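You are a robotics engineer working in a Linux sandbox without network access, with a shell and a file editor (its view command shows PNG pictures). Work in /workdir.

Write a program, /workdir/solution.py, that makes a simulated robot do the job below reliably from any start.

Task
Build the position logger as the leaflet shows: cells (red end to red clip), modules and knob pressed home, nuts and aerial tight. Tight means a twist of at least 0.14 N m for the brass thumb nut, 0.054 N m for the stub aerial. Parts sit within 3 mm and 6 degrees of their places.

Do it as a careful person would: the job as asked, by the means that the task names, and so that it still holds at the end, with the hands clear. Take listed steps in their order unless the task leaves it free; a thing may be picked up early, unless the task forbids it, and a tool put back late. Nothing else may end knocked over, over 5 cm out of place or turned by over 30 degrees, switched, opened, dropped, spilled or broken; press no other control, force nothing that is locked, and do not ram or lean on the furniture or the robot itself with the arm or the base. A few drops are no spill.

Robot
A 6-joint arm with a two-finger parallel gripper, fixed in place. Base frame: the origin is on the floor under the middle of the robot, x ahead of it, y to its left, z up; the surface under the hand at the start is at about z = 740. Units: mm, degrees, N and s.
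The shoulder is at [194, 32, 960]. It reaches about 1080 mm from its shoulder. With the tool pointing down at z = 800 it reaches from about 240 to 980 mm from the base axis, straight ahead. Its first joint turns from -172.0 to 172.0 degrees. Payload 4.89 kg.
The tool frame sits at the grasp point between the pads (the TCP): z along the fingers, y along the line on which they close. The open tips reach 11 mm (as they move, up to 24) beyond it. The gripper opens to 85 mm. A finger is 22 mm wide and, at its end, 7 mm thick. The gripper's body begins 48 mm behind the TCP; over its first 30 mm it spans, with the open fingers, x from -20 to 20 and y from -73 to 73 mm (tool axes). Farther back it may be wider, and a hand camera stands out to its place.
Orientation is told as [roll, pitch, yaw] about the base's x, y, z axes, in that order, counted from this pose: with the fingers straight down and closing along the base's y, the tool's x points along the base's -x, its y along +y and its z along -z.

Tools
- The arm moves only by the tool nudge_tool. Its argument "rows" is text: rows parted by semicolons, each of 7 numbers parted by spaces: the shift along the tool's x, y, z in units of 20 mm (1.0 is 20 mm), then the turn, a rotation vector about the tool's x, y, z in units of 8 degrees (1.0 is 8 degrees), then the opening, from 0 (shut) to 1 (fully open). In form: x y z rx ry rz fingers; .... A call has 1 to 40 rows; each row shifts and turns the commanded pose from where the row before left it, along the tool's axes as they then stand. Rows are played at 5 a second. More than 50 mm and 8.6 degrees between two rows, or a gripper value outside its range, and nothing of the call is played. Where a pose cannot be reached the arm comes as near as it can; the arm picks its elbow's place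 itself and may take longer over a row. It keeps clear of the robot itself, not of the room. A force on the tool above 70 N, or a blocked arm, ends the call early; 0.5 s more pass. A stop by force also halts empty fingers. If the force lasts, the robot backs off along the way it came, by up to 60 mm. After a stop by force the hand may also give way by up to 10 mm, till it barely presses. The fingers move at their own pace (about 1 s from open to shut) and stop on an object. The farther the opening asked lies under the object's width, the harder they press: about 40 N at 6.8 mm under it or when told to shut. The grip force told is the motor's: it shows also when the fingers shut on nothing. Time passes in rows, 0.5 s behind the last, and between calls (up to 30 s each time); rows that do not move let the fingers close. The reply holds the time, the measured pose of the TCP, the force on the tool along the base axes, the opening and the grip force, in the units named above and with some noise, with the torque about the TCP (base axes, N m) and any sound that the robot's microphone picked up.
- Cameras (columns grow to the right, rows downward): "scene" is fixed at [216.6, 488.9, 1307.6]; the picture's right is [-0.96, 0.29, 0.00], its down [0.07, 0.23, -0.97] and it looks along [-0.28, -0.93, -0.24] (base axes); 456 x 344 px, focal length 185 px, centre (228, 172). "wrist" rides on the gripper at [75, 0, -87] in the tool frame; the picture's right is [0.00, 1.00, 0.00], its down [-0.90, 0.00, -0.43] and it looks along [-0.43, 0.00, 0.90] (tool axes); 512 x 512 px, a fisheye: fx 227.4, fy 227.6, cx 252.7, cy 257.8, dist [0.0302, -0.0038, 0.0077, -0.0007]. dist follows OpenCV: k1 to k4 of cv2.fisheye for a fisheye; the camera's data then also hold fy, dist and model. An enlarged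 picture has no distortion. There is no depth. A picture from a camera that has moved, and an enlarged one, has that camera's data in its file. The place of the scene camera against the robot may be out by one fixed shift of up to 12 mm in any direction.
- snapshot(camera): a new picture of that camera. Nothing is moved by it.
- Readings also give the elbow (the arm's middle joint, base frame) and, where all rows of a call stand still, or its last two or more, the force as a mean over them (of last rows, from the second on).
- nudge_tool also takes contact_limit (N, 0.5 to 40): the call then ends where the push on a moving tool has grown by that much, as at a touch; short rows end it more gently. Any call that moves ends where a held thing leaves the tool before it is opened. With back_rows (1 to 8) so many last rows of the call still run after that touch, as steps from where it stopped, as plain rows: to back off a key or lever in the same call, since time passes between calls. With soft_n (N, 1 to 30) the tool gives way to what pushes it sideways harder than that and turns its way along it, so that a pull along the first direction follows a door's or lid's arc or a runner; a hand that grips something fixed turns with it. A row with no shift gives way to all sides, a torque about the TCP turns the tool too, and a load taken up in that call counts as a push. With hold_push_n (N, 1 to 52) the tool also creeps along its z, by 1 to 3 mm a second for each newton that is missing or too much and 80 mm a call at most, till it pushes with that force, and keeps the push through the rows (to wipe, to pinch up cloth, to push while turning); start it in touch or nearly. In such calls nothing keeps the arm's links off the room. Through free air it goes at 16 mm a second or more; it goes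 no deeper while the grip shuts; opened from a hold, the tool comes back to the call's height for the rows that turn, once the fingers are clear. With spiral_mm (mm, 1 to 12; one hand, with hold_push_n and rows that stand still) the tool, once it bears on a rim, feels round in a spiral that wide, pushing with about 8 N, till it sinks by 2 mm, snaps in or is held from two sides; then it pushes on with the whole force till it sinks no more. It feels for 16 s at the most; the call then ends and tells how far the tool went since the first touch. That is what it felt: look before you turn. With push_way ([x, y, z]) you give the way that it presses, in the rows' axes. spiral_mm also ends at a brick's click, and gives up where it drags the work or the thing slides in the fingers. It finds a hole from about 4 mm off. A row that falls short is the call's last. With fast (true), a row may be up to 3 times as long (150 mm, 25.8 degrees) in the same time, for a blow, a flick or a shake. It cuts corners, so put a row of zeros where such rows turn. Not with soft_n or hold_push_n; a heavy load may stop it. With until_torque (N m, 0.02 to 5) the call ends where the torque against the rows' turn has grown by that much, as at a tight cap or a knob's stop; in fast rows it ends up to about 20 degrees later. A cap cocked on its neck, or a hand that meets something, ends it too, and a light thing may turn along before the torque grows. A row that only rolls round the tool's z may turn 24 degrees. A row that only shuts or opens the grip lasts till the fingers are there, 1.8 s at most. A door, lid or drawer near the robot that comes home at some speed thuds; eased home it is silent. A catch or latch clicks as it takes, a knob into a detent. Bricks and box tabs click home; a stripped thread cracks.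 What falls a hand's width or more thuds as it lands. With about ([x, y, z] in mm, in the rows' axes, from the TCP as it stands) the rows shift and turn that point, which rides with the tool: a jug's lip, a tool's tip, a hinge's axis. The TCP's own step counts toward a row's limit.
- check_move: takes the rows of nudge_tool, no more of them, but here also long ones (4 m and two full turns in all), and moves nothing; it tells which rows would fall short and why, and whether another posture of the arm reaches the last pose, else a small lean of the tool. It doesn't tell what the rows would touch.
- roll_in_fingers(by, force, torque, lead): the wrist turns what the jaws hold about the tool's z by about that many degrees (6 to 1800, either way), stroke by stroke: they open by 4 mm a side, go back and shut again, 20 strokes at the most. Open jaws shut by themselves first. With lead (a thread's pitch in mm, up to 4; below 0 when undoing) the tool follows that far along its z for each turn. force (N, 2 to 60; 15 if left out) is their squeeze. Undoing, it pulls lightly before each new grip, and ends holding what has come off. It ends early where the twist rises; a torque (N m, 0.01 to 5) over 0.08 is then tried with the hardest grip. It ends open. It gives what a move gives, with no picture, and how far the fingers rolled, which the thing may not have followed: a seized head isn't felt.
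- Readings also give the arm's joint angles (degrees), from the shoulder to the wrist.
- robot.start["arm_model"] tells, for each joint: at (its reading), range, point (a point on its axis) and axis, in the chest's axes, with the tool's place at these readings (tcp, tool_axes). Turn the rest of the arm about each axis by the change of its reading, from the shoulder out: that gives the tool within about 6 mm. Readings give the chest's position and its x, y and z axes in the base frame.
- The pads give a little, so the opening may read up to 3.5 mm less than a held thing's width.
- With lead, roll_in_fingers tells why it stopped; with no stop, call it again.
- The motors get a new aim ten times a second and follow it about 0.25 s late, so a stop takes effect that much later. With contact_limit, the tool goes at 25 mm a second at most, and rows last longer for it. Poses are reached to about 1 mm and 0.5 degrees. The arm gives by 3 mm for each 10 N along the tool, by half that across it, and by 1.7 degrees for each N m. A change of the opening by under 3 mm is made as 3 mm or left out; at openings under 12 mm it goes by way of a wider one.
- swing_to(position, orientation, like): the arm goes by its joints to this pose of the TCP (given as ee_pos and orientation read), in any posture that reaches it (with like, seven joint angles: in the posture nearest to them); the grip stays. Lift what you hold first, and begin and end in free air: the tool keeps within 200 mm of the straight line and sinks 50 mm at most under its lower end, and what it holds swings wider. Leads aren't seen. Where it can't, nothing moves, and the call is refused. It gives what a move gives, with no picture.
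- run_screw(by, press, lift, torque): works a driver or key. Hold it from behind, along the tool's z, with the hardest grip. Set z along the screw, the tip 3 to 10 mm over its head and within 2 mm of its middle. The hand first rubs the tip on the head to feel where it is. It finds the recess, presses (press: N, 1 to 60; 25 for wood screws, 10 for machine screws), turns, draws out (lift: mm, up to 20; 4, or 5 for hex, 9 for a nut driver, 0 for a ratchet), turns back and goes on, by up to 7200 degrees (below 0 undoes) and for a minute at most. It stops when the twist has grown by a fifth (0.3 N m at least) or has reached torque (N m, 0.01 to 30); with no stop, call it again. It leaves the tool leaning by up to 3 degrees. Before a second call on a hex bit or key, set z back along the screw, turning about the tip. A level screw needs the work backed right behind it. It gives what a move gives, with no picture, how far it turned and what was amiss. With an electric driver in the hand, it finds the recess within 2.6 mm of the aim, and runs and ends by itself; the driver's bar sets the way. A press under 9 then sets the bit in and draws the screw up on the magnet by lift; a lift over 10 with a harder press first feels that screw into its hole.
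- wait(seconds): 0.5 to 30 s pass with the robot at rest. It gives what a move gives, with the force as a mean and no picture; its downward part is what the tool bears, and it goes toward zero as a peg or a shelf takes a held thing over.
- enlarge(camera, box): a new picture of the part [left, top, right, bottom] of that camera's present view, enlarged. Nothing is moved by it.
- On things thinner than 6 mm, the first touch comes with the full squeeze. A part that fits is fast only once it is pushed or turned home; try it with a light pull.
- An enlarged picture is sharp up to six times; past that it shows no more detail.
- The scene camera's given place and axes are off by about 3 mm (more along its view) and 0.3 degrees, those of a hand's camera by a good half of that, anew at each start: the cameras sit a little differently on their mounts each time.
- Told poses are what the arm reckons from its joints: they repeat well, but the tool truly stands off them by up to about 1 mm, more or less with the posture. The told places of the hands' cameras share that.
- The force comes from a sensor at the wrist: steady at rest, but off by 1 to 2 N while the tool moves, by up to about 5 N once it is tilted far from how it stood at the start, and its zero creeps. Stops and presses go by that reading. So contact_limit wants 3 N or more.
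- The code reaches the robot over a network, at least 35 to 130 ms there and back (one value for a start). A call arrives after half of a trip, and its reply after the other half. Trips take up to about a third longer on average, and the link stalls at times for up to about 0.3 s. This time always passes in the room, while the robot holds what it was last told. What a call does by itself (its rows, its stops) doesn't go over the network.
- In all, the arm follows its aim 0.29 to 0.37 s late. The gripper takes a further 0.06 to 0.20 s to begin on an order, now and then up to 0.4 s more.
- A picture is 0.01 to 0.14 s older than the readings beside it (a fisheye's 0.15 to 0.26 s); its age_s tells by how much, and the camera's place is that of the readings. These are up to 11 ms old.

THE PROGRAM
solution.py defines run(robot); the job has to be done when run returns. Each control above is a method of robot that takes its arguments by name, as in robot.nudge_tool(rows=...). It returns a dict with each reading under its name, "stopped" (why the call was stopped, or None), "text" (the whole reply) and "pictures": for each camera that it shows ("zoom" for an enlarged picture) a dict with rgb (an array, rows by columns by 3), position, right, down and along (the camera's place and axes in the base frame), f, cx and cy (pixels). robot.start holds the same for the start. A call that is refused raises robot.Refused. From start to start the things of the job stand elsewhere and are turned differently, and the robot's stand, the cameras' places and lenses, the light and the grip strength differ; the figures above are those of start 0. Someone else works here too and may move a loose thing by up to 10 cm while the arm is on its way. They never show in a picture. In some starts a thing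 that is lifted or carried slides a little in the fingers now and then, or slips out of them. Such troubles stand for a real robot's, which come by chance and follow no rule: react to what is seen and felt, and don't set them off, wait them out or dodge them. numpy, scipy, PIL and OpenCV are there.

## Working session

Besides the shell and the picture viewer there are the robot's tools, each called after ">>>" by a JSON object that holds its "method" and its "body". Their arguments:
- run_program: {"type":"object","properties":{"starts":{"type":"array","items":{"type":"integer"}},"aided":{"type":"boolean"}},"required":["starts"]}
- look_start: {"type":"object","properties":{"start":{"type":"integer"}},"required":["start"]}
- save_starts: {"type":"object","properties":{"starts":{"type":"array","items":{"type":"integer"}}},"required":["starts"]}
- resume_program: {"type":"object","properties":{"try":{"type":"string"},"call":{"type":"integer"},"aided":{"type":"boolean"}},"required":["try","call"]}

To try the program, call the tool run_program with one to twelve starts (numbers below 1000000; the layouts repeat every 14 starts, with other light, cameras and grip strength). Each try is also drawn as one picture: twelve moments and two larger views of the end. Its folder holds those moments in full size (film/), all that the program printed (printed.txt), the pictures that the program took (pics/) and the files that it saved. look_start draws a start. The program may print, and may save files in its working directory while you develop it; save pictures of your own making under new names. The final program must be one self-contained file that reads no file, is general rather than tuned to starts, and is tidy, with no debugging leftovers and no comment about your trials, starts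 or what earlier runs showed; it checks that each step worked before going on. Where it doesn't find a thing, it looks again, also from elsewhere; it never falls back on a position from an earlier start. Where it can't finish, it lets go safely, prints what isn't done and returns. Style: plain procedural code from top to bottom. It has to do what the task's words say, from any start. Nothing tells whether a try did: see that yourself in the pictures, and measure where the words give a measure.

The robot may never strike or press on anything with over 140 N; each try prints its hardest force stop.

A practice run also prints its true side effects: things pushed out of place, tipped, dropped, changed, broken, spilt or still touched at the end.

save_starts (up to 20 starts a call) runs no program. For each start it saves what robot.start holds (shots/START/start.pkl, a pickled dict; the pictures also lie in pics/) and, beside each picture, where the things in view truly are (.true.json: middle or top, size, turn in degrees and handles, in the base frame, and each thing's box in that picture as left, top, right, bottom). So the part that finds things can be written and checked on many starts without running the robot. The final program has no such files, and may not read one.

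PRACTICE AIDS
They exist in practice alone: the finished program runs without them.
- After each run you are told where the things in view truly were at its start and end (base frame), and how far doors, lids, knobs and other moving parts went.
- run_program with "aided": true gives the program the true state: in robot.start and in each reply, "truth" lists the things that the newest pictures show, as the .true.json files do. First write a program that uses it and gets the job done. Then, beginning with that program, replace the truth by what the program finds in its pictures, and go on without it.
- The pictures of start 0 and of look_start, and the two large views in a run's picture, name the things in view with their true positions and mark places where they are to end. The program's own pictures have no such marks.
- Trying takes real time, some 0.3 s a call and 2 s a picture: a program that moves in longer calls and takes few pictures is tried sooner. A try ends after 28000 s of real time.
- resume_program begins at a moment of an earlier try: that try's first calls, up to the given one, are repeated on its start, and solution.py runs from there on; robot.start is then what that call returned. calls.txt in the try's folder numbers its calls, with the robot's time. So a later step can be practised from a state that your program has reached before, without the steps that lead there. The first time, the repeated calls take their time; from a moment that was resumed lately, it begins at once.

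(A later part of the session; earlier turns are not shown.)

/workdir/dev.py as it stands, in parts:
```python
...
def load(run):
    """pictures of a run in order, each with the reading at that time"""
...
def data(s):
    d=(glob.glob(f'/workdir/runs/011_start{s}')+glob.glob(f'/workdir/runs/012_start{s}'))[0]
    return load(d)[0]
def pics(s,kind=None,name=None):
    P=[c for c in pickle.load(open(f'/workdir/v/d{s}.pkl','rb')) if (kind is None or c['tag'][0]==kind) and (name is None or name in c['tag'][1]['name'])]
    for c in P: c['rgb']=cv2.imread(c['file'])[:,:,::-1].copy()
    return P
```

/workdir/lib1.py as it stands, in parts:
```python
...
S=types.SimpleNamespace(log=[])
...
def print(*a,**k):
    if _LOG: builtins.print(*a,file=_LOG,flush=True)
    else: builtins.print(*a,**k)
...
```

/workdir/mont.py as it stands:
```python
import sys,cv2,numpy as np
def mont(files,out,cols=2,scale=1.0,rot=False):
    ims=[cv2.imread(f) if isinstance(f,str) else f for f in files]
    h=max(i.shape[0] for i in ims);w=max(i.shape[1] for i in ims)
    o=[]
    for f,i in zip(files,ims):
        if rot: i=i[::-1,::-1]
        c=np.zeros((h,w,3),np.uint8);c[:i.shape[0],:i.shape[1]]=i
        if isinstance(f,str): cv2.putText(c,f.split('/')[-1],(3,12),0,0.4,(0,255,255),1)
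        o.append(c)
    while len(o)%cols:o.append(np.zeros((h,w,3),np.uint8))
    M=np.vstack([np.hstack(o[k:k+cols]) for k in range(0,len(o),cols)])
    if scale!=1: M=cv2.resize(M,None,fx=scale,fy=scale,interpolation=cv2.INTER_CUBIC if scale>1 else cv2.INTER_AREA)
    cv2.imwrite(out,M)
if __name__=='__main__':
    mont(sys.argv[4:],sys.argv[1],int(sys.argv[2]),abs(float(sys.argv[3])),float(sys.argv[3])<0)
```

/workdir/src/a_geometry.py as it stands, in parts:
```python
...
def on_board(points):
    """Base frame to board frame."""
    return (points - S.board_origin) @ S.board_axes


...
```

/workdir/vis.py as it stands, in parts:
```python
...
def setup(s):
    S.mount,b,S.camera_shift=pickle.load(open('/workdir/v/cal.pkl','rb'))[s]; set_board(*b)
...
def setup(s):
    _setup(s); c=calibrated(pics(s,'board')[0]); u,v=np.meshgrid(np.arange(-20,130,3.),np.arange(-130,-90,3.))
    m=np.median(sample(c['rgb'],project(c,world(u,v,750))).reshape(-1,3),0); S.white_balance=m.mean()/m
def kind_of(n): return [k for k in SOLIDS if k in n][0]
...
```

```bash
cd /workdir; cat src/d_models.py; cat src/e_fit.py
```

```text
# ---------------------------------------------------------------- what the parts look like
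# Each paint's plain colour, then how it shows in shade, in glare and lit by the blue table.
PAINTS = {
    "teal": ((4, 135, 125), (3, 80, 75), (110, 185, 175), (0, 80, 115)),
    "blue": ((0, 78, 175), (0, 35, 95), (70, 130, 215), (0, 50, 140)),
    "red": ((190, 28, 7), (95, 15, 5), (250, 120, 110), (85, 5, 25)),
    "yellow": ((208, 162, 5), (130, 100, 4), (245, 210, 90), (100, 110, 10)),
    "lemon": ((225, 194, 29), (120, 105, 15), (255, 240, 100), (140, 150, 30)),
    "purple": ((106, 27, 153), (55, 10, 85), (165, 110, 205), (45, 15, 130)),
    "white": ((225, 214, 203), (160, 148, 137), (255, 250, 245), (240, 225, 205)),
    "shaded": ((153, 145, 133), (80, 76, 66), (245, 232, 218), (90, 105, 120)),
    "tan": ((206, 162, 125), (106, 81, 55), (245, 200, 165), (130, 120, 110)),
    "black": ((20, 16, 10), (2, 1, 2), (75, 70, 62), (3, 28, 50)),
    "hole": ((40, 32, 18), (0, 0, 0), (106, 96, 78), (60, 20, 0)),
    "rim": ((135, 126, 78), (59, 57, 29), (217, 201, 137), (70, 90, 80)),
    "metal": ((160, 152, 142), (75, 73, 68), (250, 245, 245), (70, 110, 150)),
    "brass": ((163, 121, 12), (90, 68, 4), (254, 204, 79), (55, 70, 8)),
    "glare": ((254, 210, 110), (250, 190, 50), (255, 240, 220), (255, 225, 180)),
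}


def box(x, y, z0, z1, width, depth, top, side=None, bottom=None, turn=0):
    corners = np.array([[1, -1], [1, 1], [-1, 1], [-1, -1]]) * [width / 2, depth / 2]
    return corners @ rot(Z, turn)[:2, :2].T + [x, y], z0, z1, top, side or top, bottom or side or top


def rod(x, y, z0, z1, diameter, top, side=None, bottom=None, facets=20):
    corners = rot(Z, np.arange(facets) * 360 / facets)[:, :2, 0] * diameter / 2 * 1.006
    return corners + [x, y], z0, z1, top, side or top, bottom or side or top


def module(name, plug, label, *fittings):
    _, _, width, depth, colour = PADS[name]
    solids = [box(0, 0, 10.3, 12, width, depth, colour, "rim", colour), box(0, 0, 0, 10.3, plug, 5.8, "black"),
              box(0, -3.3, 0.8, 8.8, 3.5, 0.9, "black"), *fittings]
    return solids + [box(0, 2.2 - depth / 2, 12, 12.02, label, 2.6, colour + " white")] * (label > 0)


def bore(length, diameter):
    return [rod(0, 0, length, length + 0.02, diameter, "hole"), rod(0, 0, -0.02, 0, diameter, "hole")]


SOLIDS = {
    "radio": module("radio", 15.3, 11.4, box(-1, 2, 12, 14.5, 16.1, 13.1, "metal"), rod(10, 6, 12, 13.5, 2.3, "brass")),
    "receiver": module("receiver", 17.8, 0, box(0, 0, 12, 16, 22, 22, "tan"), box(0, 0, 16, 16.02, 18, 18, "white")),
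    "compass": module("compass", 12.8, 14.3, box(0, 2.5, 12, 12.7, 4.2, 4.2, "black"), box(6, 7, 12, 12.8, 1.6, 2.8, "black")),
    "controller": module("controller", 25.5, 24.7, box(-20.6, 0, 12, 14.7, 6.4, 7.3, "metal"),
                         box(2, 2, 12, 12.7, 6.8, 6.8, "black", turn=45),
                         box(-9, 3, 12, 13.4, 3.2, 4.2, "metal black"), box(14, 3, 12, 13.4, 3.2, 4.2, "metal black")),
    "encoder": module("encoder", 20.3, 17.9, box(0, 0, 12, 18.4, 12, 12, "metal"), rod(0, 0, 18.4, 22.2, 7, "metal"),
                      rod(0, 0, 22.2, 39, 6, "metal")),
    "screen": module("screen", 22.9, 14.7, box(0, 2, 12, 13.6, 34, 23, "black black metal", "black"),
                     box(0, -8.5, 13.6, 13.62, 15, 2, "brass")),
    "charger": module("charger", 15.3, 16.4, box(0, 9.7, 12, 14.6, 7.2, 6, "metal"), box(0, 0, 12, 13.3, 5, 4, "black")),
    "cell": [rod(0, 0, 0, 56.8, 18.2, "lemon", "lemon", "metal"), rod(0, 0, 56.8, 64.4, 18.3, "red")],
    "pillar": [rod(0, 0, 0, 24, 10.5, "white", "shaded", "white"), *bore(24, 5.5)],
    "nut": [rod(0, 0, 5, 14, 19.1, "brass glare", "brass", "brass glare", facets=24), rod(0, 0, 0, 5, 10.3, "brass glare"), *bore(14, 4.6)],
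    "knob": [rod(0, 0, 0, 16, 17.2, "black"), rod(0, 0, 16, 16.02, 13.8, "metal white")],
    "aerial": [rod(0, 0, 0, 10, 13, "brass"), rod(0, 0, 10, 58, 9, "black")],
}


def directions(count):
    """Unit vectors spread evenly over the sphere."""
    z = np.linspace(1, -1, count)
    turn = np.arange(count) * np.pi * (3 - np.sqrt(5))
    return np.stack([np.sqrt(1 - z * z) * np.cos(turn), np.sqrt(1 - z * z) * np.sin(turn), z], 1)


def build_model(solids):
    """Sample points on the faces and edges of a set of prisms."""
    rng = np.random.default_rng(0)
    faces, edges, hulls = [], [], []
    for corners, z0, z1, top, side, bottom in solids:
        low, high = (np.c_[corners, np.full(len(corners), z)] for z in (z0, z1))
        sides = np.roll(low, -1, 0) - low
        outward = unit(np.cross(sides, Z))
        hulls.append((np.r_[outward, [Z, -Z]], np.r_[(outward * low).sum(1), z1, -z0]))
        patches = [(ring.mean(0), ring[i] - ring.mean(0), sides[i], 0.5, normal, paint)
                   for ring, normal, paint in ((high, Z, top), (low, -Z, bottom)) for i in range(len(low))]
        lines = []
        for i in range(len(low)):
            if z1 - z0 > 0.5:
                patches.append((low[i], sides[i], (z1 - z0) * Z, 1, outward[i], side))
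                lines += [(high[i], sides[i], outward[i], Z, False), (low[i], sides[i], outward[i], -Z, False),
                          (low[i], (z1 - z0) * Z, outward[i], outward[i - 1], len(low) == 20)]
            else:
                lines.append((high[i], sides[i], Z, Z, False) if z0 > 0 else (low[i], sides[i], -Z, -Z, False))
        for start, a, b, share, normal, paint in patches:
            area = np.linalg.norm(np.cross(a, b)) * share
            count = int(area / 1.5 + rng.random())
            s, t = (np.arange(count) + rng.random()) / max(count, 1), (np.arange(count) * 0.618034 + rng.random()) % 1
            s, t = (s, t) if share == 1 else (np.sqrt(s), np.sqrt(s) * t)
            faces += [(start + i * a + j * b, normal, paint) for i, j in zip(s, t)]
        for start, line, first, second, smooth in lines:
            count = int(np.linalg.norm(line) / 0.7 + rng.random())
            edges += [(start + (i + 0.5) / count * line, unit(line), first, second, smooth) for i in range(count)]
    corners = np.concatenate([np.c_[s[0], np.full(len(s[0]), z)] for s in solids for z in s[1:3]])
    model = types.SimpleNamespace(hulls=hulls, corners=corners, middle=Z * corners[:, 2].max() / 2, round=len(solids[0][0]) > 4)
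    model.radius = np.linalg.norm(corners - model.middle, axis=1).max()
    model.points, model.normals, paints = map(np.array, zip(*faces))
    model.paints, model.paint = np.unique(paints, return_inverse=True)
    model.edges, model.tangents, model.first, model.second, model.smooth = map(np.array, zip(*edges))
    model.sights = directions(300)
    model.faces_seen, model.edges_seen = map(np.array, zip(*(visible(model, d) for d in model.sights)))
    return model


def visible(model, sight):
    """How much of each face sample, and which edge samples, show from the direction sight."""
    first, second = model.first @ sight > 0, model.second @ sight > 0
    weights = np.r_[np.maximum(model.normals @ sight, 0), np.where(model.smooth, first ^ second, first | second)]
    front = np.flatnonzero(weights)
    starts = np.r_[model.points + 0.005 * model.normals, model.edges + 0.05 * (model.first + model.second)][front]
    for normals, levels in model.hulls:
        rate = normals @ sight + 1e-9
        reach = (levels - starts @ normals.T) / rate
        weights[front[np.maximum(reach[:, rate < 0].max(1), 0) < reach[:, rate > 0].min(1)]] = 0
    weights = weights.astype(np.float32)
    return weights[:len(model.points)], weights[len(model.points):] * np.linalg.norm(np.cross(model.tangents, sight), axis=1)


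def colour_bins(rgb):
    """Index of each colour in a table over two chromas and the brightness."""
    light = np.log(rgb.max(-1).astype(np.float32) + 20)
    cells = np.concatenate([chroma(rgb) * 12 + 28, (light[..., None] - 3) * 7], -1)
    return np.ravel_multi_index(np.moveaxis(cells.astype(int), -1, 0), (56, 56, 20), mode="clip")


def colour_table(rgb, blur):
    counts = np.bincount(colour_bins(rgb).ravel(), minlength=56 * 56 * 20).reshape(56, 56, 20)
    return ndimage.gaussian_filter((counts / counts.sum()).astype(np.float32), blur).ravel()


def paint_table(palette):
    """How likely each colour is on a paint: blends of its plain colour with one of the others."""
    rng = np.random.default_rng(0)
    plain, others = np.array(palette[0]), rng.choice(palette[1:], 20000)
    rgb = (plain + (others - plain) * rng.random((20000, 1))**1.5) * rng.uniform(0.82, 1.18, (20000, 1))
    return colour_table(np.minimum(rgb, 255), 0.9)


# ---------------------------------------------------------------- measuring a part's pose
def balanced(rgb):
    """Colours as they would be with a neutral tray of brightness 150."""
    rgb = rgb * S.white_balance
    return np.minimum(rgb * (150 / max(np.median(rgb.max(-1)), 100)), 255).astype(np.float32)


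def clear_of_fingers(view, pixels):
    x, y = np.moveaxis((pixels - [view["cx"], view["cy"]]) / view["f"], -1, 0)
    return inside(pixels) & ((y < 0.15) | (abs(x) < 0.23) & (y < 0.42))


def evidence(view, model, middle, span, masked=True):
    """A patch of the view round middle: how well each spot suits each paint, and its edges."""
    if "colours" not in view:
        view["colours"] = balanced(view["rgb"])
    along = unit(middle - view["eye"])
    right = unit(np.cross(view["axes"][1], along))
    axes = np.array([right, np.cross(along, right), along])
    distance = np.linalg.norm(middle - view["eye"])
    step = max(0.25, distance / view["f"] * 0.8)
    offsets = np.arange(-int(span / step), int(span / step) + 1) * step
    pixels = project(view, middle + offsets[:, None] * axes[0] + offsets[:, None, None] * axes[1])
    valid = clear_of_fingers(view, pixels) if masked else inside(pixels)
    valid[[0, -1]] = valid[:, [0, -1]] = False
    rgb = sample(view["colours"], pixels)

    whole = view["colours"][::4, ::4]
    far = np.linalg.norm(np.moveaxis(np.mgrid[:512:4, :512:4][::-1], 0, -1) - project(view, middle), axis=-1)
    around = whole[far > min((model.radius + 2) * view["f"] / distance, 230)]
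    background = colour_table(np.concatenate([around, around, around * 0.75, around * 0.5]), 0.7) + 3e-6
    bins = colour_bins(rgb)
    ratios = [np.mean([S.paints[p] for p in mix.split()], 0) / background for mix in model.paints]
    layers = [np.clip(np.log(ratio + 0.1), -2, 2.5).astype(np.float32)[bins] for ratio in ratios]

    logs = cv2.GaussianBlur(np.log(rgb + 30), (0, 0), 0.8)
    gx, gy = (cv2.Sobel(logs, cv2.CV_32F, *order) / 8 for order in ((1, 0), (0, 1)))
    cos, sin = (gx * gx - gy * gy).sum(-1), (2 * gx * gy).sum(-1)
    power = np.hypot(cos, sin) + 1e-9
    strength = power / (cv2.dilate(power, np.ones((5, 5))) + 0.002)
    layers += [cos / power * strength, sin / power * strength]
    solid = cv2.erode(valid.astype(np.uint8), np.ones((5, 5)))
    return types.SimpleNamespace(eye=view["eye"], axes=axes, f=distance / step, step=step, size=len(offsets),
                                 layers=np.array(layers) * solid, cover=valid.mean())


def blurred(patch, blur):
    """The patch's layers as one flat array, softened over blur mm."""
    layers = np.array([cv2.GaussianBlur(layer, (0, 0), blur / patch.step) for layer in patch.layers])
    layers[-2:] *= np.hypot(1, blur / patch.step)
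    layers[-2:] /= np.maximum(np.hypot(*layers[-2:]), 1)
    return layers.ravel()


def scorer(model, patches, blur, thin, near=None):
    """A function that scores many poses of the model's middle against the patches.

    It uses one in thin of the samples. With near, they show as they do in that pose."""
    maps = [blurred(patch, blur) for patch in patches]
    exact = [near and visible(model, unit(patch.eye - near[1]) @ near[0]) for patch in patches]

    def score(axes, middles, parts=False):
        total = np.zeros((4, len(axes)))
        for patch, flat, seen in zip(patches, maps, exact):
            if seen:
                faces, edges = (np.flatnonzero(weights)[::thin] for weights in seen)
                face_weights, edge_weights = seen[0][faces], seen[1][edges]
            else:
                faces = edges = slice(None, None, thin)
                sight = (np.einsum("hi,hij->hj", patch.eye - middles, axes) @ model.sights.T).argmax(1)
                face_weights, edge_weights = model.faces_seen[:, faces][sight], model.edges_seen[:, edges][sight]
            turn = (patch.axes @ axes).astype(np.float32).transpose(1, 0, 2)
            shift = ((middles - patch.eye) @ patch.axes.T).astype(np.float32).T[..., None]

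            def spots(points):
                x, y, z = turn @ (points - model.middle).T.astype(np.float32) + shift
                column, row = (np.clip(a / z * np.float32(patch.f) + patch.size / 2, 0, patch.size - 1).astype(np.int32) for a in (x, y))
                return row * patch.size + column

            area = patch.size**2
            total[0] += (flat[spots(model.points[faces]) + model.paint[faces] * area] * face_weights).sum(1)
            tx, ty = turn[:2] @ model.tangents[edges].T.astype(np.float32)
            at = spots(model.edges[edges]) + len(model.paints) * area
            match = (flat[at] * (ty * ty - tx * tx) - flat[at + area] * 2 * tx * ty) / (tx * tx + ty * ty + 1e-6)
            total[1] += (match * edge_weights).sum(1)
            total[2] += face_weights.sum(-1)
            total[3] += edge_weights.sum(-1)
        return total if parts else (total[0] + 4 * (total[1] - 0.25 * total[3])) * thin / len(patches)

    return score


def climb(model, score, axes, middles, spread, rounds, children, freedom=np.eye(6)):
    """Improves many poses at once by trying small random changes along the rows of freedom."""
    rng = np.random.default_rng(len(axes))
    best = score(axes, middles)
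    for size in np.geomspace(spread, spread / 3, rounds):
        steps = rng.normal(size=(len(axes), children, len(freedom))) * size @ freedom
        turns = Rotation.from_rotvec(steps[..., 3:].reshape(-1, 3) * 1.5 / model.radius).as_matrix()
        new_axes = turns.reshape(len(axes), children, 3, 3) @ axes[:, None]
        new_middles = middles[:, None] + steps[..., :3]
        scores = score(new_axes.reshape(-1, 3, 3), new_middles.reshape(-1, 3)).reshape(len(axes), children)
        pick = np.arange(len(axes)), scores.argmax(1)
        gain = scores[pick] > best
        axes = np.where(gain[:, None, None], new_axes[pick], axes)
        middles = np.where(gain[:, None], new_middles[pick], middles)
        best = np.maximum(best, scores[pick])
    order = np.argsort(-best)
    return axes[order], middles[order], best[order]


def distinct(model, axes, middles, count):
    """The first count poses that differ from each other."""
    kept = []
    columns = slice(2, 3) if model.round else slice(0, 3)
    for i in range(len(axes)):
        if all(abs(axes[i] - axes[j])[:, columns].max() > 0.25 or np.linalg.norm(middles[i] - middles[j]) > 4 for j in kept):
            kept.append(i)
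        if len(kept) == count:
            break
    return axes[kept], middles[kept]


def polish(model, patches, axes, middle, freedom=np.eye(6)):
    """The exact pose near a rough one, by a cloud of trials that shrinks round the best."""
    rng = np.random.default_rng(1)
    spread = np.eye(len(freedom)) * 0.6
    for blur, thin in ((0.6, 3), (0.3, 2)):
        score = scorer(model, patches, blur, thin, (axes, middle))
        for _ in range(7):
            trials = rng.normal(size=(90, len(freedom))) @ spread
            steps = trials @ freedom
            turns = Rotation.from_rotvec(steps[:, 3:] * 1.5 / model.radius).as_matrix()
            best = np.argsort(-score(turns @ axes, middle + steps[:, :3]))[:15]
            step = steps[best].mean(0)
            axes, middle = Rotation.from_rotvec(step[3:] * 1.5 / model.radius).as_matrix() @ axes, middle + step[:3]
            spread = np.linalg.cholesky(0.6 * trials[best].T @ trials[best] / 15 + 0.3 * spread.T @ spread).T
    score = scorer(model, patches, 0.3, 1, (axes, middle))
    colour, edge, area, length = score(axes[None], middle[None], True)[:, 0]
    return types.SimpleNamespace(axes=axes, middle=middle, origin=middle - axes @ model.middle, colour=colour / area,
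                                 edge=edge / length, score=score(axes[None], middle[None])[0])


def frames(ups):
    """Rotations whose z axes are ups, with level y axes."""
    level = unit(np.cross(Z, ups) + 1e-6 * Y)
    return np.stack([np.cross(level, ups), level, ups], -1)


def resting(model, score):
    """The score with a penalty for poses that sink into the ground or float above it."""
    def total(axes, middles):
        local = on_board(middles)
        lowest = local[:, 2] + (axes[:, 2] @ (model.corners - model.middle).T).min(1)
        edge = np.minimum(TRAY_U - abs(local[:, 0]), np.minimum(local[:, 1] - TRAY_V[0], TRAY_V[1] - local[:, 1]))
        sunk = np.where(edge > model.radius, TRAY, TABLE) - lowest
        afloat = lowest - np.where(edge > -model.radius, TRAY, TABLE)
        return score(axes, middles) - 20 * np.maximum(sunk - 1.5, 0) - 8 * np.clip(afloat - 1.5, 0, 5)

    return total


def face_the_dot(pose, views):
    """Turns the receiver, whose top is otherwise square, so that its solder dot is in its place."""
    disc = np.array([[1.5 + x, 1 + y, 16.1] for x in np.linspace(-1.2, 1.2, 13) for y in np.linspace(-1.2, 1.2, 13) if np.hypot(x, y) < 1.25])
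    twins = pose.axes @ rot(Z, [0, 90, 180, 270])
    spots = disc @ twins.transpose(0, 2, 1) + pose.origin
    contrast = sum(sample(view["rgb"].mean(-1), project(view, spots)).std(1) for view in views)
    pose.axes = twins[contrast.argmax()]
    pose.lead = 100 * (contrast.max() / np.sort(contrast)[-2] - 1)


def measure(kind, views, middle, thorough=True):
    """The pose of a part of this kind near middle that suits the views best."""
    model = S.models[kind]
    patches = [evidence(view, model, middle, model.radius + 14) for view in views]
    axes = frames(directions(200 if model.round else 110))
    if not model.round:
        axes = (axes[:, None] @ rot(Z, np.arange(0, 360, 15))).reshape(-1, 3, 3)

    grid = middle + np.mgrid[-10:11:2, -10:11:2, -10:11:2].reshape(3, -1).T
    weight = 0
    for patch in patches:
        like = cv2.GaussianBlur(np.maximum(patch.layers[:-2].max(0), 0), (0, 0), model.radius / 2.5 / patch.step)
        local = (grid - patch.eye) @ patch.axes.T
        weight = weight + sample(like, local[:, :2] / local[:, 2:] * patch.f + patch.size // 2)
    starts = np.array([grid[weight.argmax()], middle])
    if model.round:
        starts = np.r_[starts, starts[0] + 4 * directions(12)]
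    sights = (np.einsum("vi,hij->hvj", [unit(p.eye - middle) for p in patches], axes) @ model.sights.T).argmax(-1)
    centres = model.faces_seen @ (model.points - model.middle) / model.faces_seen.sum(1, keepdims=True)
    middles = (starts[:, None] - np.einsum("hij,hj->hi", axes, centres[sights].mean(1))).reshape(-1, 3)
    axes = np.tile(axes, (len(starts), 1, 1))

    score = resting(model, scorer(model, patches, 1.5, len(model.points) // 150 | 1))
    order = np.argsort(-score(axes, middles))[:160 if thorough else 50]
    axes, middles, _ = climb(model, score, axes[order], middles[order], 2.0, 7, 8)
    score = resting(model, scorer(model, patches, 0.8, len(model.points) // 300 | 1))
    axes, middles, _ = climb(model, score, *distinct(model, axes, middles, 16 if thorough else 6), 1.2, 8, 20)
    if model.round:
        twins, pivot = rot(X, [0, 180]), model.middle
    else:
        twins, pivot = np.r_[rot(Z, [0, 90, 180, 270]), rot(Z, [0, 90, 180, 270]) @ rot(X, 180)], 11.2 * Z
    shifts = (twins - np.eye(3)) @ (model.middle - pivot) @ axes[0].T
    axes, middles = np.r_[axes[:4], axes[0] @ twins], np.r_[middles[:4], middles[0] + shifts]
    axes, middles, _ = climb(model, score, axes, middles, 0.8, 6, 20)
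    poses = [polish(model, patches, *pose) for pose in zip(*distinct(model, axes, middles, 4 if thorough else 1))]
    for pose in poses:
        pose.score += resting(model, lambda *_: 0)(pose.axes[None], pose.middle[None])[0]
    poses.sort(key=lambda pose: -pose.score)
    rivals = [p.score for p in poses if abs(p.axes - poses[0].axes)[:, 2 if model.round else 0].max() > 0.6]
    poses[0].kind, poses[0].lead = kind, poses[0].score - max(rivals, default=0)
    if kind == "receiver" and poses[0].axes[2, 2] > 0.9:
        face_the_dot(poses[0], views)
    return poses[0]
```

```bash
cd /workdir; cat lib1.py; cat vis.py
```

```text
import numpy as np, cv2, pickle, json, time, types
from scipy.spatial.transform import Rotation as Rot
np.set_printoptions(precision=2,suppress=True,linewidth=200)
R0=np.diag([-1.,1,-1])
def Rof(o): return Rot.from_euler('xyz',o,degrees=True).as_matrix()@R0
def rot(axis,deg): return Rot.from_rotvec(np.asarray(axis,float)*np.radians(deg)).as_matrix()
X,Y,Z=np.eye(3)
S=types.SimpleNamespace(log=[])
BASE=np.array([60.,0,960])
def ik(p,R):
    z=R[:,2]; d=p-242*z-BASE; r=np.hypot(d[0],d[1])
    if r<150: return None
    q1=np.arctan2(d[1],d[0])-np.arcsin(134/r)
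    n=np.array([-np.sin(q1),np.cos(q1),0]); e=np.array([np.cos(q1),np.sin(q1),0])
    q5=np.arccos(z@n); a=np.cross(n,z)/np.sin(q5); w=d+100*a
    u,v=w@e,w[2]; c=(u*u+v*v-425**2-392**2)/(2*425*392)
    if abs(c)>1: return None
    q3=np.arccos(c); q2=np.arctan2(u,v)-np.arctan2(392*np.sin(q3),425+392*c)
    q4=q2+q3-np.arctan2(a[2],-a@e)
    q6=np.arctan2(np.cross(a,R[:,0])@z,a@R[:,0])
    return np.degrees([q1,q2,q3,q4,q5,q6])
def fkR(q): return rot(Z,q[0])@rot(Y,q[1]+q[2]-q[3])@rot(-X,q[4])@rot(Y,q[5])@np.array([[-1.,0,0],[0,0,1],[0,1,0]])
def call(name,**kw):
    r=getattr(S.robot,name)(**kw)
    S.log.append((name,kw,{k:(v if k!='pictures' else {a:{c:d for c,d in b.items() if c!='rgb'} for a,b in v.items()}) for k,v in r.items()}))
    if 'ee_pos' in r: S.r=r
    return r
def save(): pickle.dump(S.log,open('log.pkl','wb'))
def init(robot):
    S.robot=robot; S.r=robot.start; sync(); S.g=min(1,S.r['finger_gap']/85)
def sync(): S.p=np.array(S.r['ee_pos'],float); S.R=Rof(S.r['orientation'])
def txt(rows): return '; '.join(' '.join('%.5f'%v for v in r) for r in rows)
def show(tag=''):
    r=S.r; print(tag,'t',r['time'],'p',r['ee_pos'],r['orientation'],'F',r['ft_force'],'T',r['ft_torque'],'gap',r['finger_gap'],r['gripper_force'],(r['stopped'] or '')[:150],[l[:200] for l in r['text'].split('\n') if l[:30]!=(r['stopped'] or '')[:30] and not l.startswith(('time','mean force','joint','ee_pos','orient','ft_','finger_gap','gripper_f','joint','elbow','chest'))])
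def move(p,R=None,g=None,step=45,ang=8,still=0,quiet=False,**kw):
    p=np.array(p,float); R=S.R if R is None else R; g=S.g if g is None else g
    qa,qb=ik(S.p,S.R),ik(p,R)
    assert qb is not None,'unreachable'
    n=max(1,int(np.ceil(np.linalg.norm(p-S.p)/step)))
    big=Rot.from_matrix(S.R.T@R).magnitude()>0.2 or abs(qa[5]-qb[5])>90
    while True:
        if big: Rs=[fkR(qa+(qb-qa)*i/n) for i in range(n+1)]
        else: Rs=[S.R@Rot.from_rotvec(Rot.from_matrix(S.R.T@R).as_rotvec()*i/n).as_matrix() for i in range(n+1)]
        rv=[Rot.from_matrix(Rs[i].T@Rs[i+1]).as_rotvec(degrees=True) for i in range(n)]
        if max(np.linalg.norm(v) for v in rv)<=ang: break
        n+=1
    rows=[list(Rs[i].T@(p-S.p)/n/20)+list(rv[i]/8)+[g] for i in range(n)]+[[0]*6+[g]]*still
    for i in range(0,len(rows),40): call('nudge_tool',rows=txt(rows[i:i+40]),**kw)
    S.p,S.R,S.g=p,R,g
    if not quiet: show(str(p.round(1)))
    return S.r
def project(c,P):
    P=np.atleast_2d(P)-c['position']
    x,y,z=P@c['right'],P@c['down'],P@c['along']
    if 'dist' in c:
        r=np.hypot(x,y)+1e-9; th=np.arctan2(r,z); k=c['dist']
        td=th*(1+k[0]*th**2+k[1]*th**4+k[2]*th**6+k[3]*th**8)
        return np.stack([c['cx']+c['f']*td*x/r,c['cy']+c['fy']*td*y/r],1)
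    return np.stack([c['cx']+c['f']*x/z,c['cy']+c['f']*y/z],1)
CAMP=np.array([75.,0,-87]); CAMA=np.array([-0.43,0,0.903])
def viewpose(target,dist,az,el):
    R=rot(Z,az)@Rof([0,25.5-el,0])
    cam=np.array(target,float)-R@CAMA*dist
    return cam-R@CAMP,R
def snap(): return call('snapshot',camera='wrist')['pictures']['wrist']
def zoom(px,half):
    b=[int(round(px[0]-half)),int(round(px[1]-half)),int(round(px[0]+half)),int(round(px[1]+half))]
    return call('enlarge',camera='wrist',box=b)['pictures']['zoom']

def reach(gap): return 24.3-57.15+np.sqrt(57.15**2-(gap/2-4.9)**2)
def down(yaw): return Rof([0,0,yaw])
def grip(gap,n=1):
    S.g=gap/85; call('nudge_tool',rows=txt([[0]*6+[S.g]]*n)); show('grip')
def hand(half=45,at=(0,0,22)):
    P=np.array(S.r['ee_pos'])+Rof(S.r['orientation'])@at
    R=Rof(S.r['orientation'])
    c=dict(position=S.r['ee_pos']+R@CAMP,right=R[:,1],along=R@CAMA,down=R@[-.903,0,-.43],f=227.4,fy=227.6,cx=252.7,cy=257.8,dist=[0.0302,-0.0038,0.0077,-0.0007])
    return zoom(project(c,P)[0],half)
def push(n,rows=8,**kw):
    call('nudge_tool',rows=txt([[0]*6+[S.g]]*rows),hold_push_n=n,**kw); show('push'); 
def B(u,v,z): return np.array([499.4+v,-459.25-u,z])
def tr(name): print([(t['centre'],t['yaw'],t['tilt']) for t in S.r.get('truth',[]) if name in t['name']])
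def fine(p,R=None,g=None,tol=0.35,**kw):
    p=np.array(p,float); R=S.R if R is None else R
    move(p,R,g,still=1,quiet=True,**kw)
    for i in range(3):
        e=p-S.r['ee_pos']
        if np.linalg.norm(e)<tol: break
        move(S.p+e*(1 if np.linalg.norm(e)>1.5 else 0.8),still=1,quiet=True)
    S.p=p if i==0 else np.array(S.r['ee_pos']); show('fine%d %s'%(i,p.round(1)))
def unload():
    call('nudge_tool',rows=txt([[0]*6+[S.g]]*8),hold_push_n=1); show('unload'); S.p=np.array(S.r['ee_pos'])
def rel(d,**kw): return move(S.p+np.array(d,float),**kw)
def touch(depth,limit=4,step=2):
    R=S.R; move(S.p+S.R[:,2]*depth,step=step,contact_limit=limit); S.p=np.array(S.r['ee_pos'])

import builtins
_LOG=open('out.txt','w') if __name__!='lib1' else None
def print(*a,**k):
    if _LOG: builtins.print(*a,file=_LOG,flush=True)
    else: builtins.print(*a,**k)
def look(P,az,el,d=170,half=43):
    p,R=viewpose(P,d,az,el); move(p,R,still=2,quiet=True); return zoom([252.7,257.8],half)
def tr(name): print([(t['centre'],t['yaw'],t['tilt']) for t in S.r.get('truth',[]) if name in t['name']])
def roll(**kw):
    call('roll_in_fingers',**kw); show('roll'); sync(); S.g=S.r['finger_gap']/85
def spin(deg,per=24,**kw):
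    n=int(np.ceil(abs(deg)/per))
    call('nudge_tool',rows=txt([[0,0,0,0,0,deg/n/8,S.g]]*n+[[0]*6+[S.g]]*kw.pop('still',0)),**kw); S.R=S.R@rot(Z,deg); show('spin %d q6 %.0f'%(deg,S.r['joint angles'][6]))
def q6(): return S.r['joint angles'][6]
import glob
for f in sorted(glob.glob('/workdir/src/[a-e]_*.py')): exec(compile(open(f).read(),f,'exec'))
from dev import pics,load
from mont import mont
import pickle,time
np.set_printoptions(precision=2,suppress=True,linewidth=200)
def setup(s):
    S.mount,b,S.camera_shift=pickle.load(open('/workdir/v/cal.pkl','rb'))[s]; set_board(*b)
def prep():
    S.paints={k:paint_table(v) for k,v in PAINTS.items()}
    class M(dict):
        def __missing__(self,k): self[k]=build_model(SOLIDS[k]); return self[k]
    S.models=M()
prep()
_setup=setup
def setup(s):
    _setup(s); c=calibrated(pics(s,'board')[0]); u,v=np.meshgrid(np.arange(-20,130,3.),np.arange(-130,-90,3.))
    m=np.median(sample(c['rgb'],project(c,world(u,v,750))).reshape(-1,3),0); S.white_balance=m.mean()/m
def kind_of(n): return [k for k in SOLIDS if k in n][0]
def draw(view,pose,half=None,size=300,kind=None):
    m=S.models[kind or pose.kind]; c=project(view,pose.middle); half=half or (m.radius+5)*view['f']/np.linalg.norm(pose.middle-view['eye']); k=size/2/half
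    im=cv2.warpAffine(view['rgb'][:,:,::-1].copy(),np.array([[k,0,size/2-k*c[0]],[0,k,size/2-k*c[1]]]),(size,size),flags=cv2.INTER_CUBIC)
    e=visible(m,unit(view['eye']-pose.middle)@pose.axes)[1]>0
    for p in (project(view,m.edges[e]@pose.axes.T+pose.origin)-c)*k+size/2: cv2.circle(im,(int(p[0]*4),int(p[1]*4)),3,(255,0,255),-1,cv2.LINE_AA,2)
    return im
def groups(s,name):
    P=pics(s,'part',name); return [(P[i]['tag'][1],[calibrated(p) for p in P[i:i+3]]) for i in range(0,len(P),3)]
```

```bash
cd /workdir; cat dev.py mont.py t9.py; cat exp_data.py; ls runs; ls runs/012_start4 | head; ls shots | head -30
```

```text
import pickle,glob,json,cv2,numpy as np,os,re
def load(run):
    """pictures of a run in order, each with the reading at that time"""
    d=glob.glob(f'/workdir/runs/{run:03d}_*')[0] if isinstance(run,int) else run
    log=pickle.load(open(d+'/log.pkl','rb'))
    files=[f for f in sorted(glob.glob(d+'/pics/*.png'),key=lambda f:int(os.path.basename(f).split('_')[0])) if not os.path.basename(f).startswith('000_')]
    out=[];last=None
    for e in log:
        name,kw,r=e[:3]
        if 'ee_pos' in r: last=r
        for k,c in r.get('pictures',{}).items():
            c=dict(c);c['reading']=last;c['kind']=k;c['kw']=kw;c['tag']=e[3] if len(e)>3 else None;out.append(c)
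    files=files[len(files)-len(out):]
    for c,f in zip(out,files):
        c['file']=f;c['rgb']=cv2.imread(f)[:,:,::-1].copy()
    return out,log
def data(s):
    d=(glob.glob(f'/workdir/runs/011_start{s}')+glob.glob(f'/workdir/runs/012_start{s}'))[0]
    return load(d)[0]
def pics(s,kind=None,name=None):
    P=[c for c in pickle.load(open(f'/workdir/v/d{s}.pkl','rb')) if (kind is None or c['tag'][0]==kind) and (name is None or name in c['tag'][1]['name'])]
    for c in P: c['rgb']=cv2.imread(c['file'])[:,:,::-1].copy()
    return P
import sys,cv2,numpy as np
def mont(files,out,cols=2,scale=1.0,rot=False):
    ims=[cv2.imread(f) if isinstance(f,str) else f for f in files]
    h=max(i.shape[0] for i in ims);w=max(i.shape[1] for i in ims)
    o=[]
    for f,i in zip(files,ims):
        if rot: i=i[::-1,::-1]
        c=np.zeros((h,w,3),np.uint8);c[:i.shape[0],:i.shape[1]]=i
        if isinstance(f,str): cv2.putText(c,f.split('/')[-1],(3,12),0,0.4,(0,255,255),1)
        o.append(c)
    while len(o)%cols:o.append(np.zeros((h,w,3),np.uint8))
    M=np.vstack([np.hstack(o[k:k+cols]) for k in range(0,len(o),cols)])
    if scale!=1: M=cv2.resize(M,None,fx=scale,fy=scale,interpolation=cv2.INTER_CUBIC if scale>1 else cv2.INTER_AREA)
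    cv2.imwrite(out,M)
if __name__=='__main__':
    mont(sys.argv[4:],sys.argv[1],int(sys.argv[2]),abs(float(sys.argv[3])),float(sys.argv[3])<0)
from vis import *
import sys
out={};o=[]
rng=np.random.default_rng(0)
for name in sys.argv[1].split(','):
  t0=time.time(); m=S.models[name]; print(name,len(m.points),len(m.edges),'%.1f'%(time.time()-t0))
  for s in [int(a) for a in sys.argv[2:]] or range(14):
    setup(s)
    for t,V in groups(s,name):
        t0=time.time(); p=measure(name,V,np.array(t['centre'])+rng.normal(size=3)*2)
        tilt=angle(p.axes[:,2],Z); yaw=heading(p.axes[:,2] if name=='cell' else p.axes[:,0]); dy=(yaw-t['yaw']+180)%360-180
        bad=abs(p.middle-t['centre']-S.board[2]*Z).max()>2 or (name!='cell' and abs(tilt-t['tilt'])>3 and not(name=='pillar' and abs(180-tilt-t['tilt'])<3)) or (not m.round and abs(dy)>4)
        if bad or len(sys.argv)>2: print(s,'BAD' if bad else '',p.middle-t['centre'],'tilt %.1f/%d dyaw %.1f'%(tilt,t['tilt'],dy),'score %.0f lead %.0f col %.2f edge %.2f'%(p.score,p.lead,p.colour,p.edge),'%.1fs'%(time.time()-t0)); o+=[draw(v,p) for v in V]
        out.setdefault(name,[]).append((s,t,p))
  R=out.get(name)
  if R:
    print(name,len(R),'col',np.percentile([r[2].colour for r in R],[0,50]),'edge',np.percentile([r[2].edge for r in R],[0,50]),'lead',np.percentile([r[2].lead for r in R],[0,50]),'tilt0',np.percentile([angle(r[2].axes[:,2],Z) for r in R if r[1]['tilt']==0]or[0],[50,100]))
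    if len(sys.argv)==2: pickle.dump(R,open(f'v/fit_{name}.pkl','wb'))
if o: mont(o[:24],'v/a.png',6)

LIM=np.array([[-165,165],[-90,108],[12,160],[-60,268],[15,165],[-168,168]])
def ok(p,R):
    q=ik(p,R)
    return q is not None and (q>LIM[:,0]).all() and (q<LIM[:,1]).all()
def tag(t): S.log[-1]=S.log[-1]+(t,)
def view(P,d,az,el,half,up=0,t=None):
    rad=np.degrees(np.arctan2(P[1],P[0]-60))
    best=None
    for de in range(0,50,5):
        for da in (0,15,30,45,60,75,90):
            a=az+np.clip((rad-az+180)%360-180,-da,da)
            dd=d
            while True:
                p,R=viewpose(P,dd,a,el+de)
                if (p+R[:,2]*12)[2]>832: break
                dd+=10
            if ok(p,R) and (best is None or de+da*0.4<best[0]): best=(de+da*0.4,p,R)
    if best is None: print('no view',P); return
    move(best[1],best[2],still=3,quiet=True)
    zoom([252.7,257.8-up],half); tag(t)
def run(robot):
    t0=time.time()
    init(robot); S.g=1
    lay={(322,-523):(495,-295,0),(584,-66):(445,-245,0),(414,-342):(445,-195,0),(316,-492):(495,-95,0),(320,-550):(495,-245,0),(174,-461):(595,-145,0),(326,-356):(495,-195,0),(-30,-559):(495,-295,0),(526,-270):(495,-195,0),(451,-96):(595,-195,0),(506,-87):(595,-195,0),(613,-170):(495,-295,0),(349,403):(134,849,45),(310,-449):(495,-145,0)}
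    k=min(lay,key=lambda k:np.hypot(*(S.p[:2]-k))); cx,cy,yw=lay[k]
    Rb=rot(Z,yw-90); c=np.array([cx,cy,0])+rot(Z,yw)@[55,-215,0]
    W=lambda u,v,z: c+Rb@[u,v,z]
    print('board',c,yw,time.strftime('%X'))
    view(W(0,-40,750),380,yw,15,200,0,('top',)); snap(); tag(('fish',))
    for az,el in ((0,0),(-80,25),(80,25),(0,35),(150,10)):
        view(W(0,-15,760),270,yw+az,el,105,10,('board',))
    things={}
    for i,v in enumerate((-200,-65,70)):
        for u in (-220,-80,60,200,340)[::1 if i%2==0 else -1]:
            view(W(u,v,750),290,yw,12,100,25,('survey',))
            for t in S.log[-1][2].get('truth',[]):
                if not any(o['name']==t['name'] and np.linalg.norm(np.subtract(o['centre'],t['centre']))<8 for o in things.values()): things[len(things)]=t
    left=[t for t in things.values()]
    print(left)
    while left:
        t=min(left,key=lambda t:np.linalg.norm(S.p[:2]-t['centre'][:2])); left.remove(t)
        P=np.array(t['centre'],float)
        if max(t['size'])>70 and 'cover' not in t['name']: continue
        rad=np.degrees(np.arctan2(P[1],P[0]-60))
        half=130 if 'cover' in t['name'] else 52 if 'cell' in t['name'] or 'aerial' in t['name'] else 43
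        vs=[(-45,35),(0,5),(45,35)]
        if (len(left)%2): vs=vs[::-1]
        for az,el in vs: view(P,260 if half>100 else 210,rad+az,el,half,0,('part',t))
    print('done',S.r['time'],time.strftime('%X'))
    save()
002_start1
003_start1
004_start1
005_start1
006_start1
007_start1
008_start0
009_start0
010_start0
011_start1
011_start2
011_start3
011_start5
012_start0
012_start10
012_start11
012_start12
012_start13
012_start4
012_start6
012_start7
012_start8
012_start9
013_start0
calls.txt
film
film.png
log.pkl
out.txt
pics
printed.txt
solution.py
0
1
10
11
12
13
2
3
4
5
6
7
8
9
```

```bash
cd /workdir; cat > t13.py <<'E'
from vis import *
from dev import data
for s in range(14):
    try: P=pics(s,'survey')
    except Exception as e: print(s,e); continue
    setup(s)
    D=data(s)
    print(s,S.board.round(0),len(P), type(D), )
E
python t13.py; cat shots/4/pics/*wrist*.true.json | head -c 1500
```

```text
0 [ 550. -511.    0.  270.] 15 <class 'list'>
1 [ 500. -460.    0.  270.] 15 <class 'list'>
2 [ 500. -410.    0.  270.] 15 <class 'list'>
3 [ 550. -310.    0.  270.] 15 <class 'list'>
4 [ 550. -460.   -0.  270.] 15 <class 'list'>
5 [ 650. -360.    0.  270.] 15 <class 'list'>
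6 [ 549. -410.    2.  270.] 15 <class 'list'>
7 [ 550. -510.   -0.  270.] 15 <class 'list'>
8 [ 550. -410.   -0.  270.] 15 <class 'list'>
9 [ 650. -410.    1.  270.] 15 <class 'list'>
10 [ 650. -410.   -0.  270.] 15 <class 'list'>
11 [ 550. -509.   -0.  270.] 15 <class 'list'>
12 [325. 736.  -0. 315.] 15 <class 'list'>
13 [ 550. -360.    0.  270.] 15 <class 'list'>
{"time_s": 0.0, "things": [{"name": "white pillar", "centre": [328.0, -503.0, 745.0], "size": [10.0, 10.0, 24.0], "yaw": -93.0, "tilt": 90, "foot_top_z": [738.0, 753.0], "box": [278, 202, 287, 219]}, {"name": "white pillar", "centre": [364.0, -299.0, 762.0], "size": [10.0, 10.0, 24.0], "yaw": 81.0, "tilt": 0, "foot_top_z": [750.0, 774.0], "box": [389, 232, 401, 244]}, {"name": "white pillar", "centre": [454.0, -339.0, 762.0], "size": [10.0, 10.0, 24.0], "yaw": -79.0, "tilt": 0, "foot_top_z": [750.0, 774.0], "box": [361, 277, 372, 289]}, {"name": "white pillar", "centre": [357.0, -736.0, 762.0], "size": [10.0, 10.0, 24.0], "yaw": 176.0, "tilt": 0, "foot_top_z": [750.0, 774.0], "box": [135, 228, 147, 238]}, {"name": "clear cover", "centre": [495.0, -245.0, 774.0], "size": [210.0, 140.0, 25.0], "yaw": 0.0, "tilt": 0, "foot_top_z": [762.0, 787.0], "box": [364, 251, 439, 338]}, {"name": "yellow lithium cell", "centre": [434.0, -390.0, 759.0], "size": [65.0, 18.0, 18.0], "yaw": -90.0, "tilt": 5, "foot_top_z": [749.0, 769.0], "box": [325, 267, 361, 278]}, {"name": "yellow lithium cell", "centre": [388.0, -390.0, 759.0], "size": [65.0, 18.0, 18.0], "yaw": 90.0, "tilt": 5, "foot_top_z": [749.0, 769.0], "box": [328, 243, 366, 254]}, {"name": "controller module", "centre": [553.0, -789.0, 748.0], "size": [47.0, 22.0, 15.0], "yaw": 23.0, "tilt": 0, "foot_top_z": [740.0, 755.0], "box": [132, 309, 142, 319]}, {"name": "compass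 module", "centre": [693.0, -733.0, 747.0], "size": [20.0, 22.0,
```

```bash
cd /workdir; cat t6.py; cat > t13.py <<'E'
from vis import *
import json
for s in range(14):
    setup(s)
    T=[]
    for c in pickle.load(open(f'/workdir/v/d{s}.pkl','rb')):
        if c['tag'][0]=='part' and c['tag'][1] not in T: T.append(c['tag'][1])
    out=[]
    for t in T:
        l=on_board(np.array(t['centre'])); r=np.hypot(t['centre'][0]-60,t['centre'][1])
        if (t['tilt']>8 or r>880) : out.append('%s(%d,%d,%d)t%d%s'%(kind_of(t['name'])[:4] if 'cover' not in t['name'] else 'cover',*l,t['tilt'],' r%d'%r if r>850 else ''))
    print(s,len(T),' '.join(out))
E
python t13.py
```

```text
from vis import *
def ortho(c,z,U,V):
    px=project(c,world(U[None,:],V[:,None],z)); im=sample(c['rgb'],px).astype(np.float32)
    m=inside(px)
    if c['tag'][0] in('survey','board'): m&=~((px[...,1]>345)&(abs(px[...,0]-256)>150))
    return im,m
import sys
U=np.arange(-340,420,.5);V=np.arange(200,-270,-.5)
o=[]
for s in range(14):
    setup(s); acc=0;w=0
    for p in pics(s,'survey'):
        c=calibrated(p); im,m=ortho(c,750,U,V)
        e=on_board(c['eye']); k=m*np.exp(-((U[None,:]-e[0])**2+(V[:,None]-e[1])**2)/2/40**2+40).clip(1e-30,None)
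        acc=acc+im*k[...,None]; w=w+k
    o.append((acc/(w[...,None]+1e-38)).astype(np.uint8))
med=np.median(o,0).astype(np.uint8)[:,:,::-1].copy()
for u in range(-300,420,50): cv2.putText(med,str(u),(int((u+340)*2),12),0,.45,(0,0,255)); cv2.line(med,(int((u+340)*2),14),(int((u+340)*2),30),(0,0,255))
for v in range(-250,200,50): cv2.putText(med,str(v),(0,int((200-v)*2)),0,.45,(0,0,255)); cv2.line(med,(0,int((200-v)*2)),(50,int((200-v)*2)),(0,0,255))
cv2.imwrite('v/a.png',med)
mont([i[:,:,::-1] for i in o],'v/b.png',4,0.32)
0 18 radi(304,2,756)t0 r951 scre(253,-50,756)t0 r881 char(158,86,756)t0 r882 enco(331,-45,748)t109 r951 cont(339,-126,747)t0 r924 nut(328,-195,749)t90 r889
1 17 radi(318,-11,746)t0 r889 nut(78,-233,746)t180 pill(46,-220,744)t90 cell(-101,-199,758)t11 nut(-162,-223,749)t90 rece(137,103,752)t51 comp(224,122,746)t0 r886 enco(313,44,753)t131 r913
2 18 scre(318,99,746)t37 r906 cont(262,108,746)t51 r867 char(191,105,748)t71 enco(215,0,758)t109 nut(-127,-225,749)t90 nut(22,-223,749)t90
3 16 scre(271,104,746)t37 enco(335,-87,748)t109 char(114,-234,746)t174 nut(-97,-225,749)t90
4 16 cont(328,3,748)t0 r930 enco(248,12,759)t109 r868 pill(42,-221,745)t90 comp(272,143,747)t0 r968
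5 16 cont(324,49,746)t51 r936 enco(238,-40,758)t109 scre(322,-61,752)t58 r863 pill(98,-217,744)t90 cell(-104,-203,758)t11 char(118,105,748)t71 comp(230,139,746)t0 r938
6 17 scre(329,-5,745)t0 r884 enco(332,-66,754)t45 r854 cont(296,73,756)t0 r903 nut(-71,-218,748)t90 cell(-155,-196,757)t11
7 17 cont(286,23,758)t0 r948 scre(244,-15,757)t0 r891 pill(-5,-222,745)t90 enco(332,-106,749)t109 r926 radi(322,92,747)t0 r1016
8 18 enco(284,38,759)t109 r872 cell(-42,-219,756)t161 nut(-152,-216,750)t90 cont(291,92,758)t0 r911
9 19 cont(343,32,747)t0 r978 enco(255,-125,758)t109 nut(46,-220,748)t53 cell(-94,-200,758)t11 char(200,55,756)t0 r889 pill(190,120,751)t0 r930 radi(295,112,746)t0 r996
10 18 radi(305,-71,757)t0 r883 enco(242,-1,761)t99 r878 comp(205,90,757)t0 r917 cont(262,112,748)t0 r972 scre(306,50,757)t0 r961 pill(86,-221,745)t90 nut(23,-218,750)t90 nut(-24,-213,749)t53 cell(-92,-195,759)t11
11 18 cont(339,-117,748)t0 r927 nut(58,-215,749)t53 comp(177,122,747)t0 r920 scre(247,108,747)t0 r965 enco(297,83,759)t109 r990
12 16 enco(257,-118,759)t109 cont(323,-102,752)t29 nut(-63,-213,749)t53 pill(-94,-225,745)t90
13 16 radi(319,-47,749)t61 enco(298,-124,758)t109
```

```bash
cd /workdir; python t6.py
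```

```text
(no output)
```

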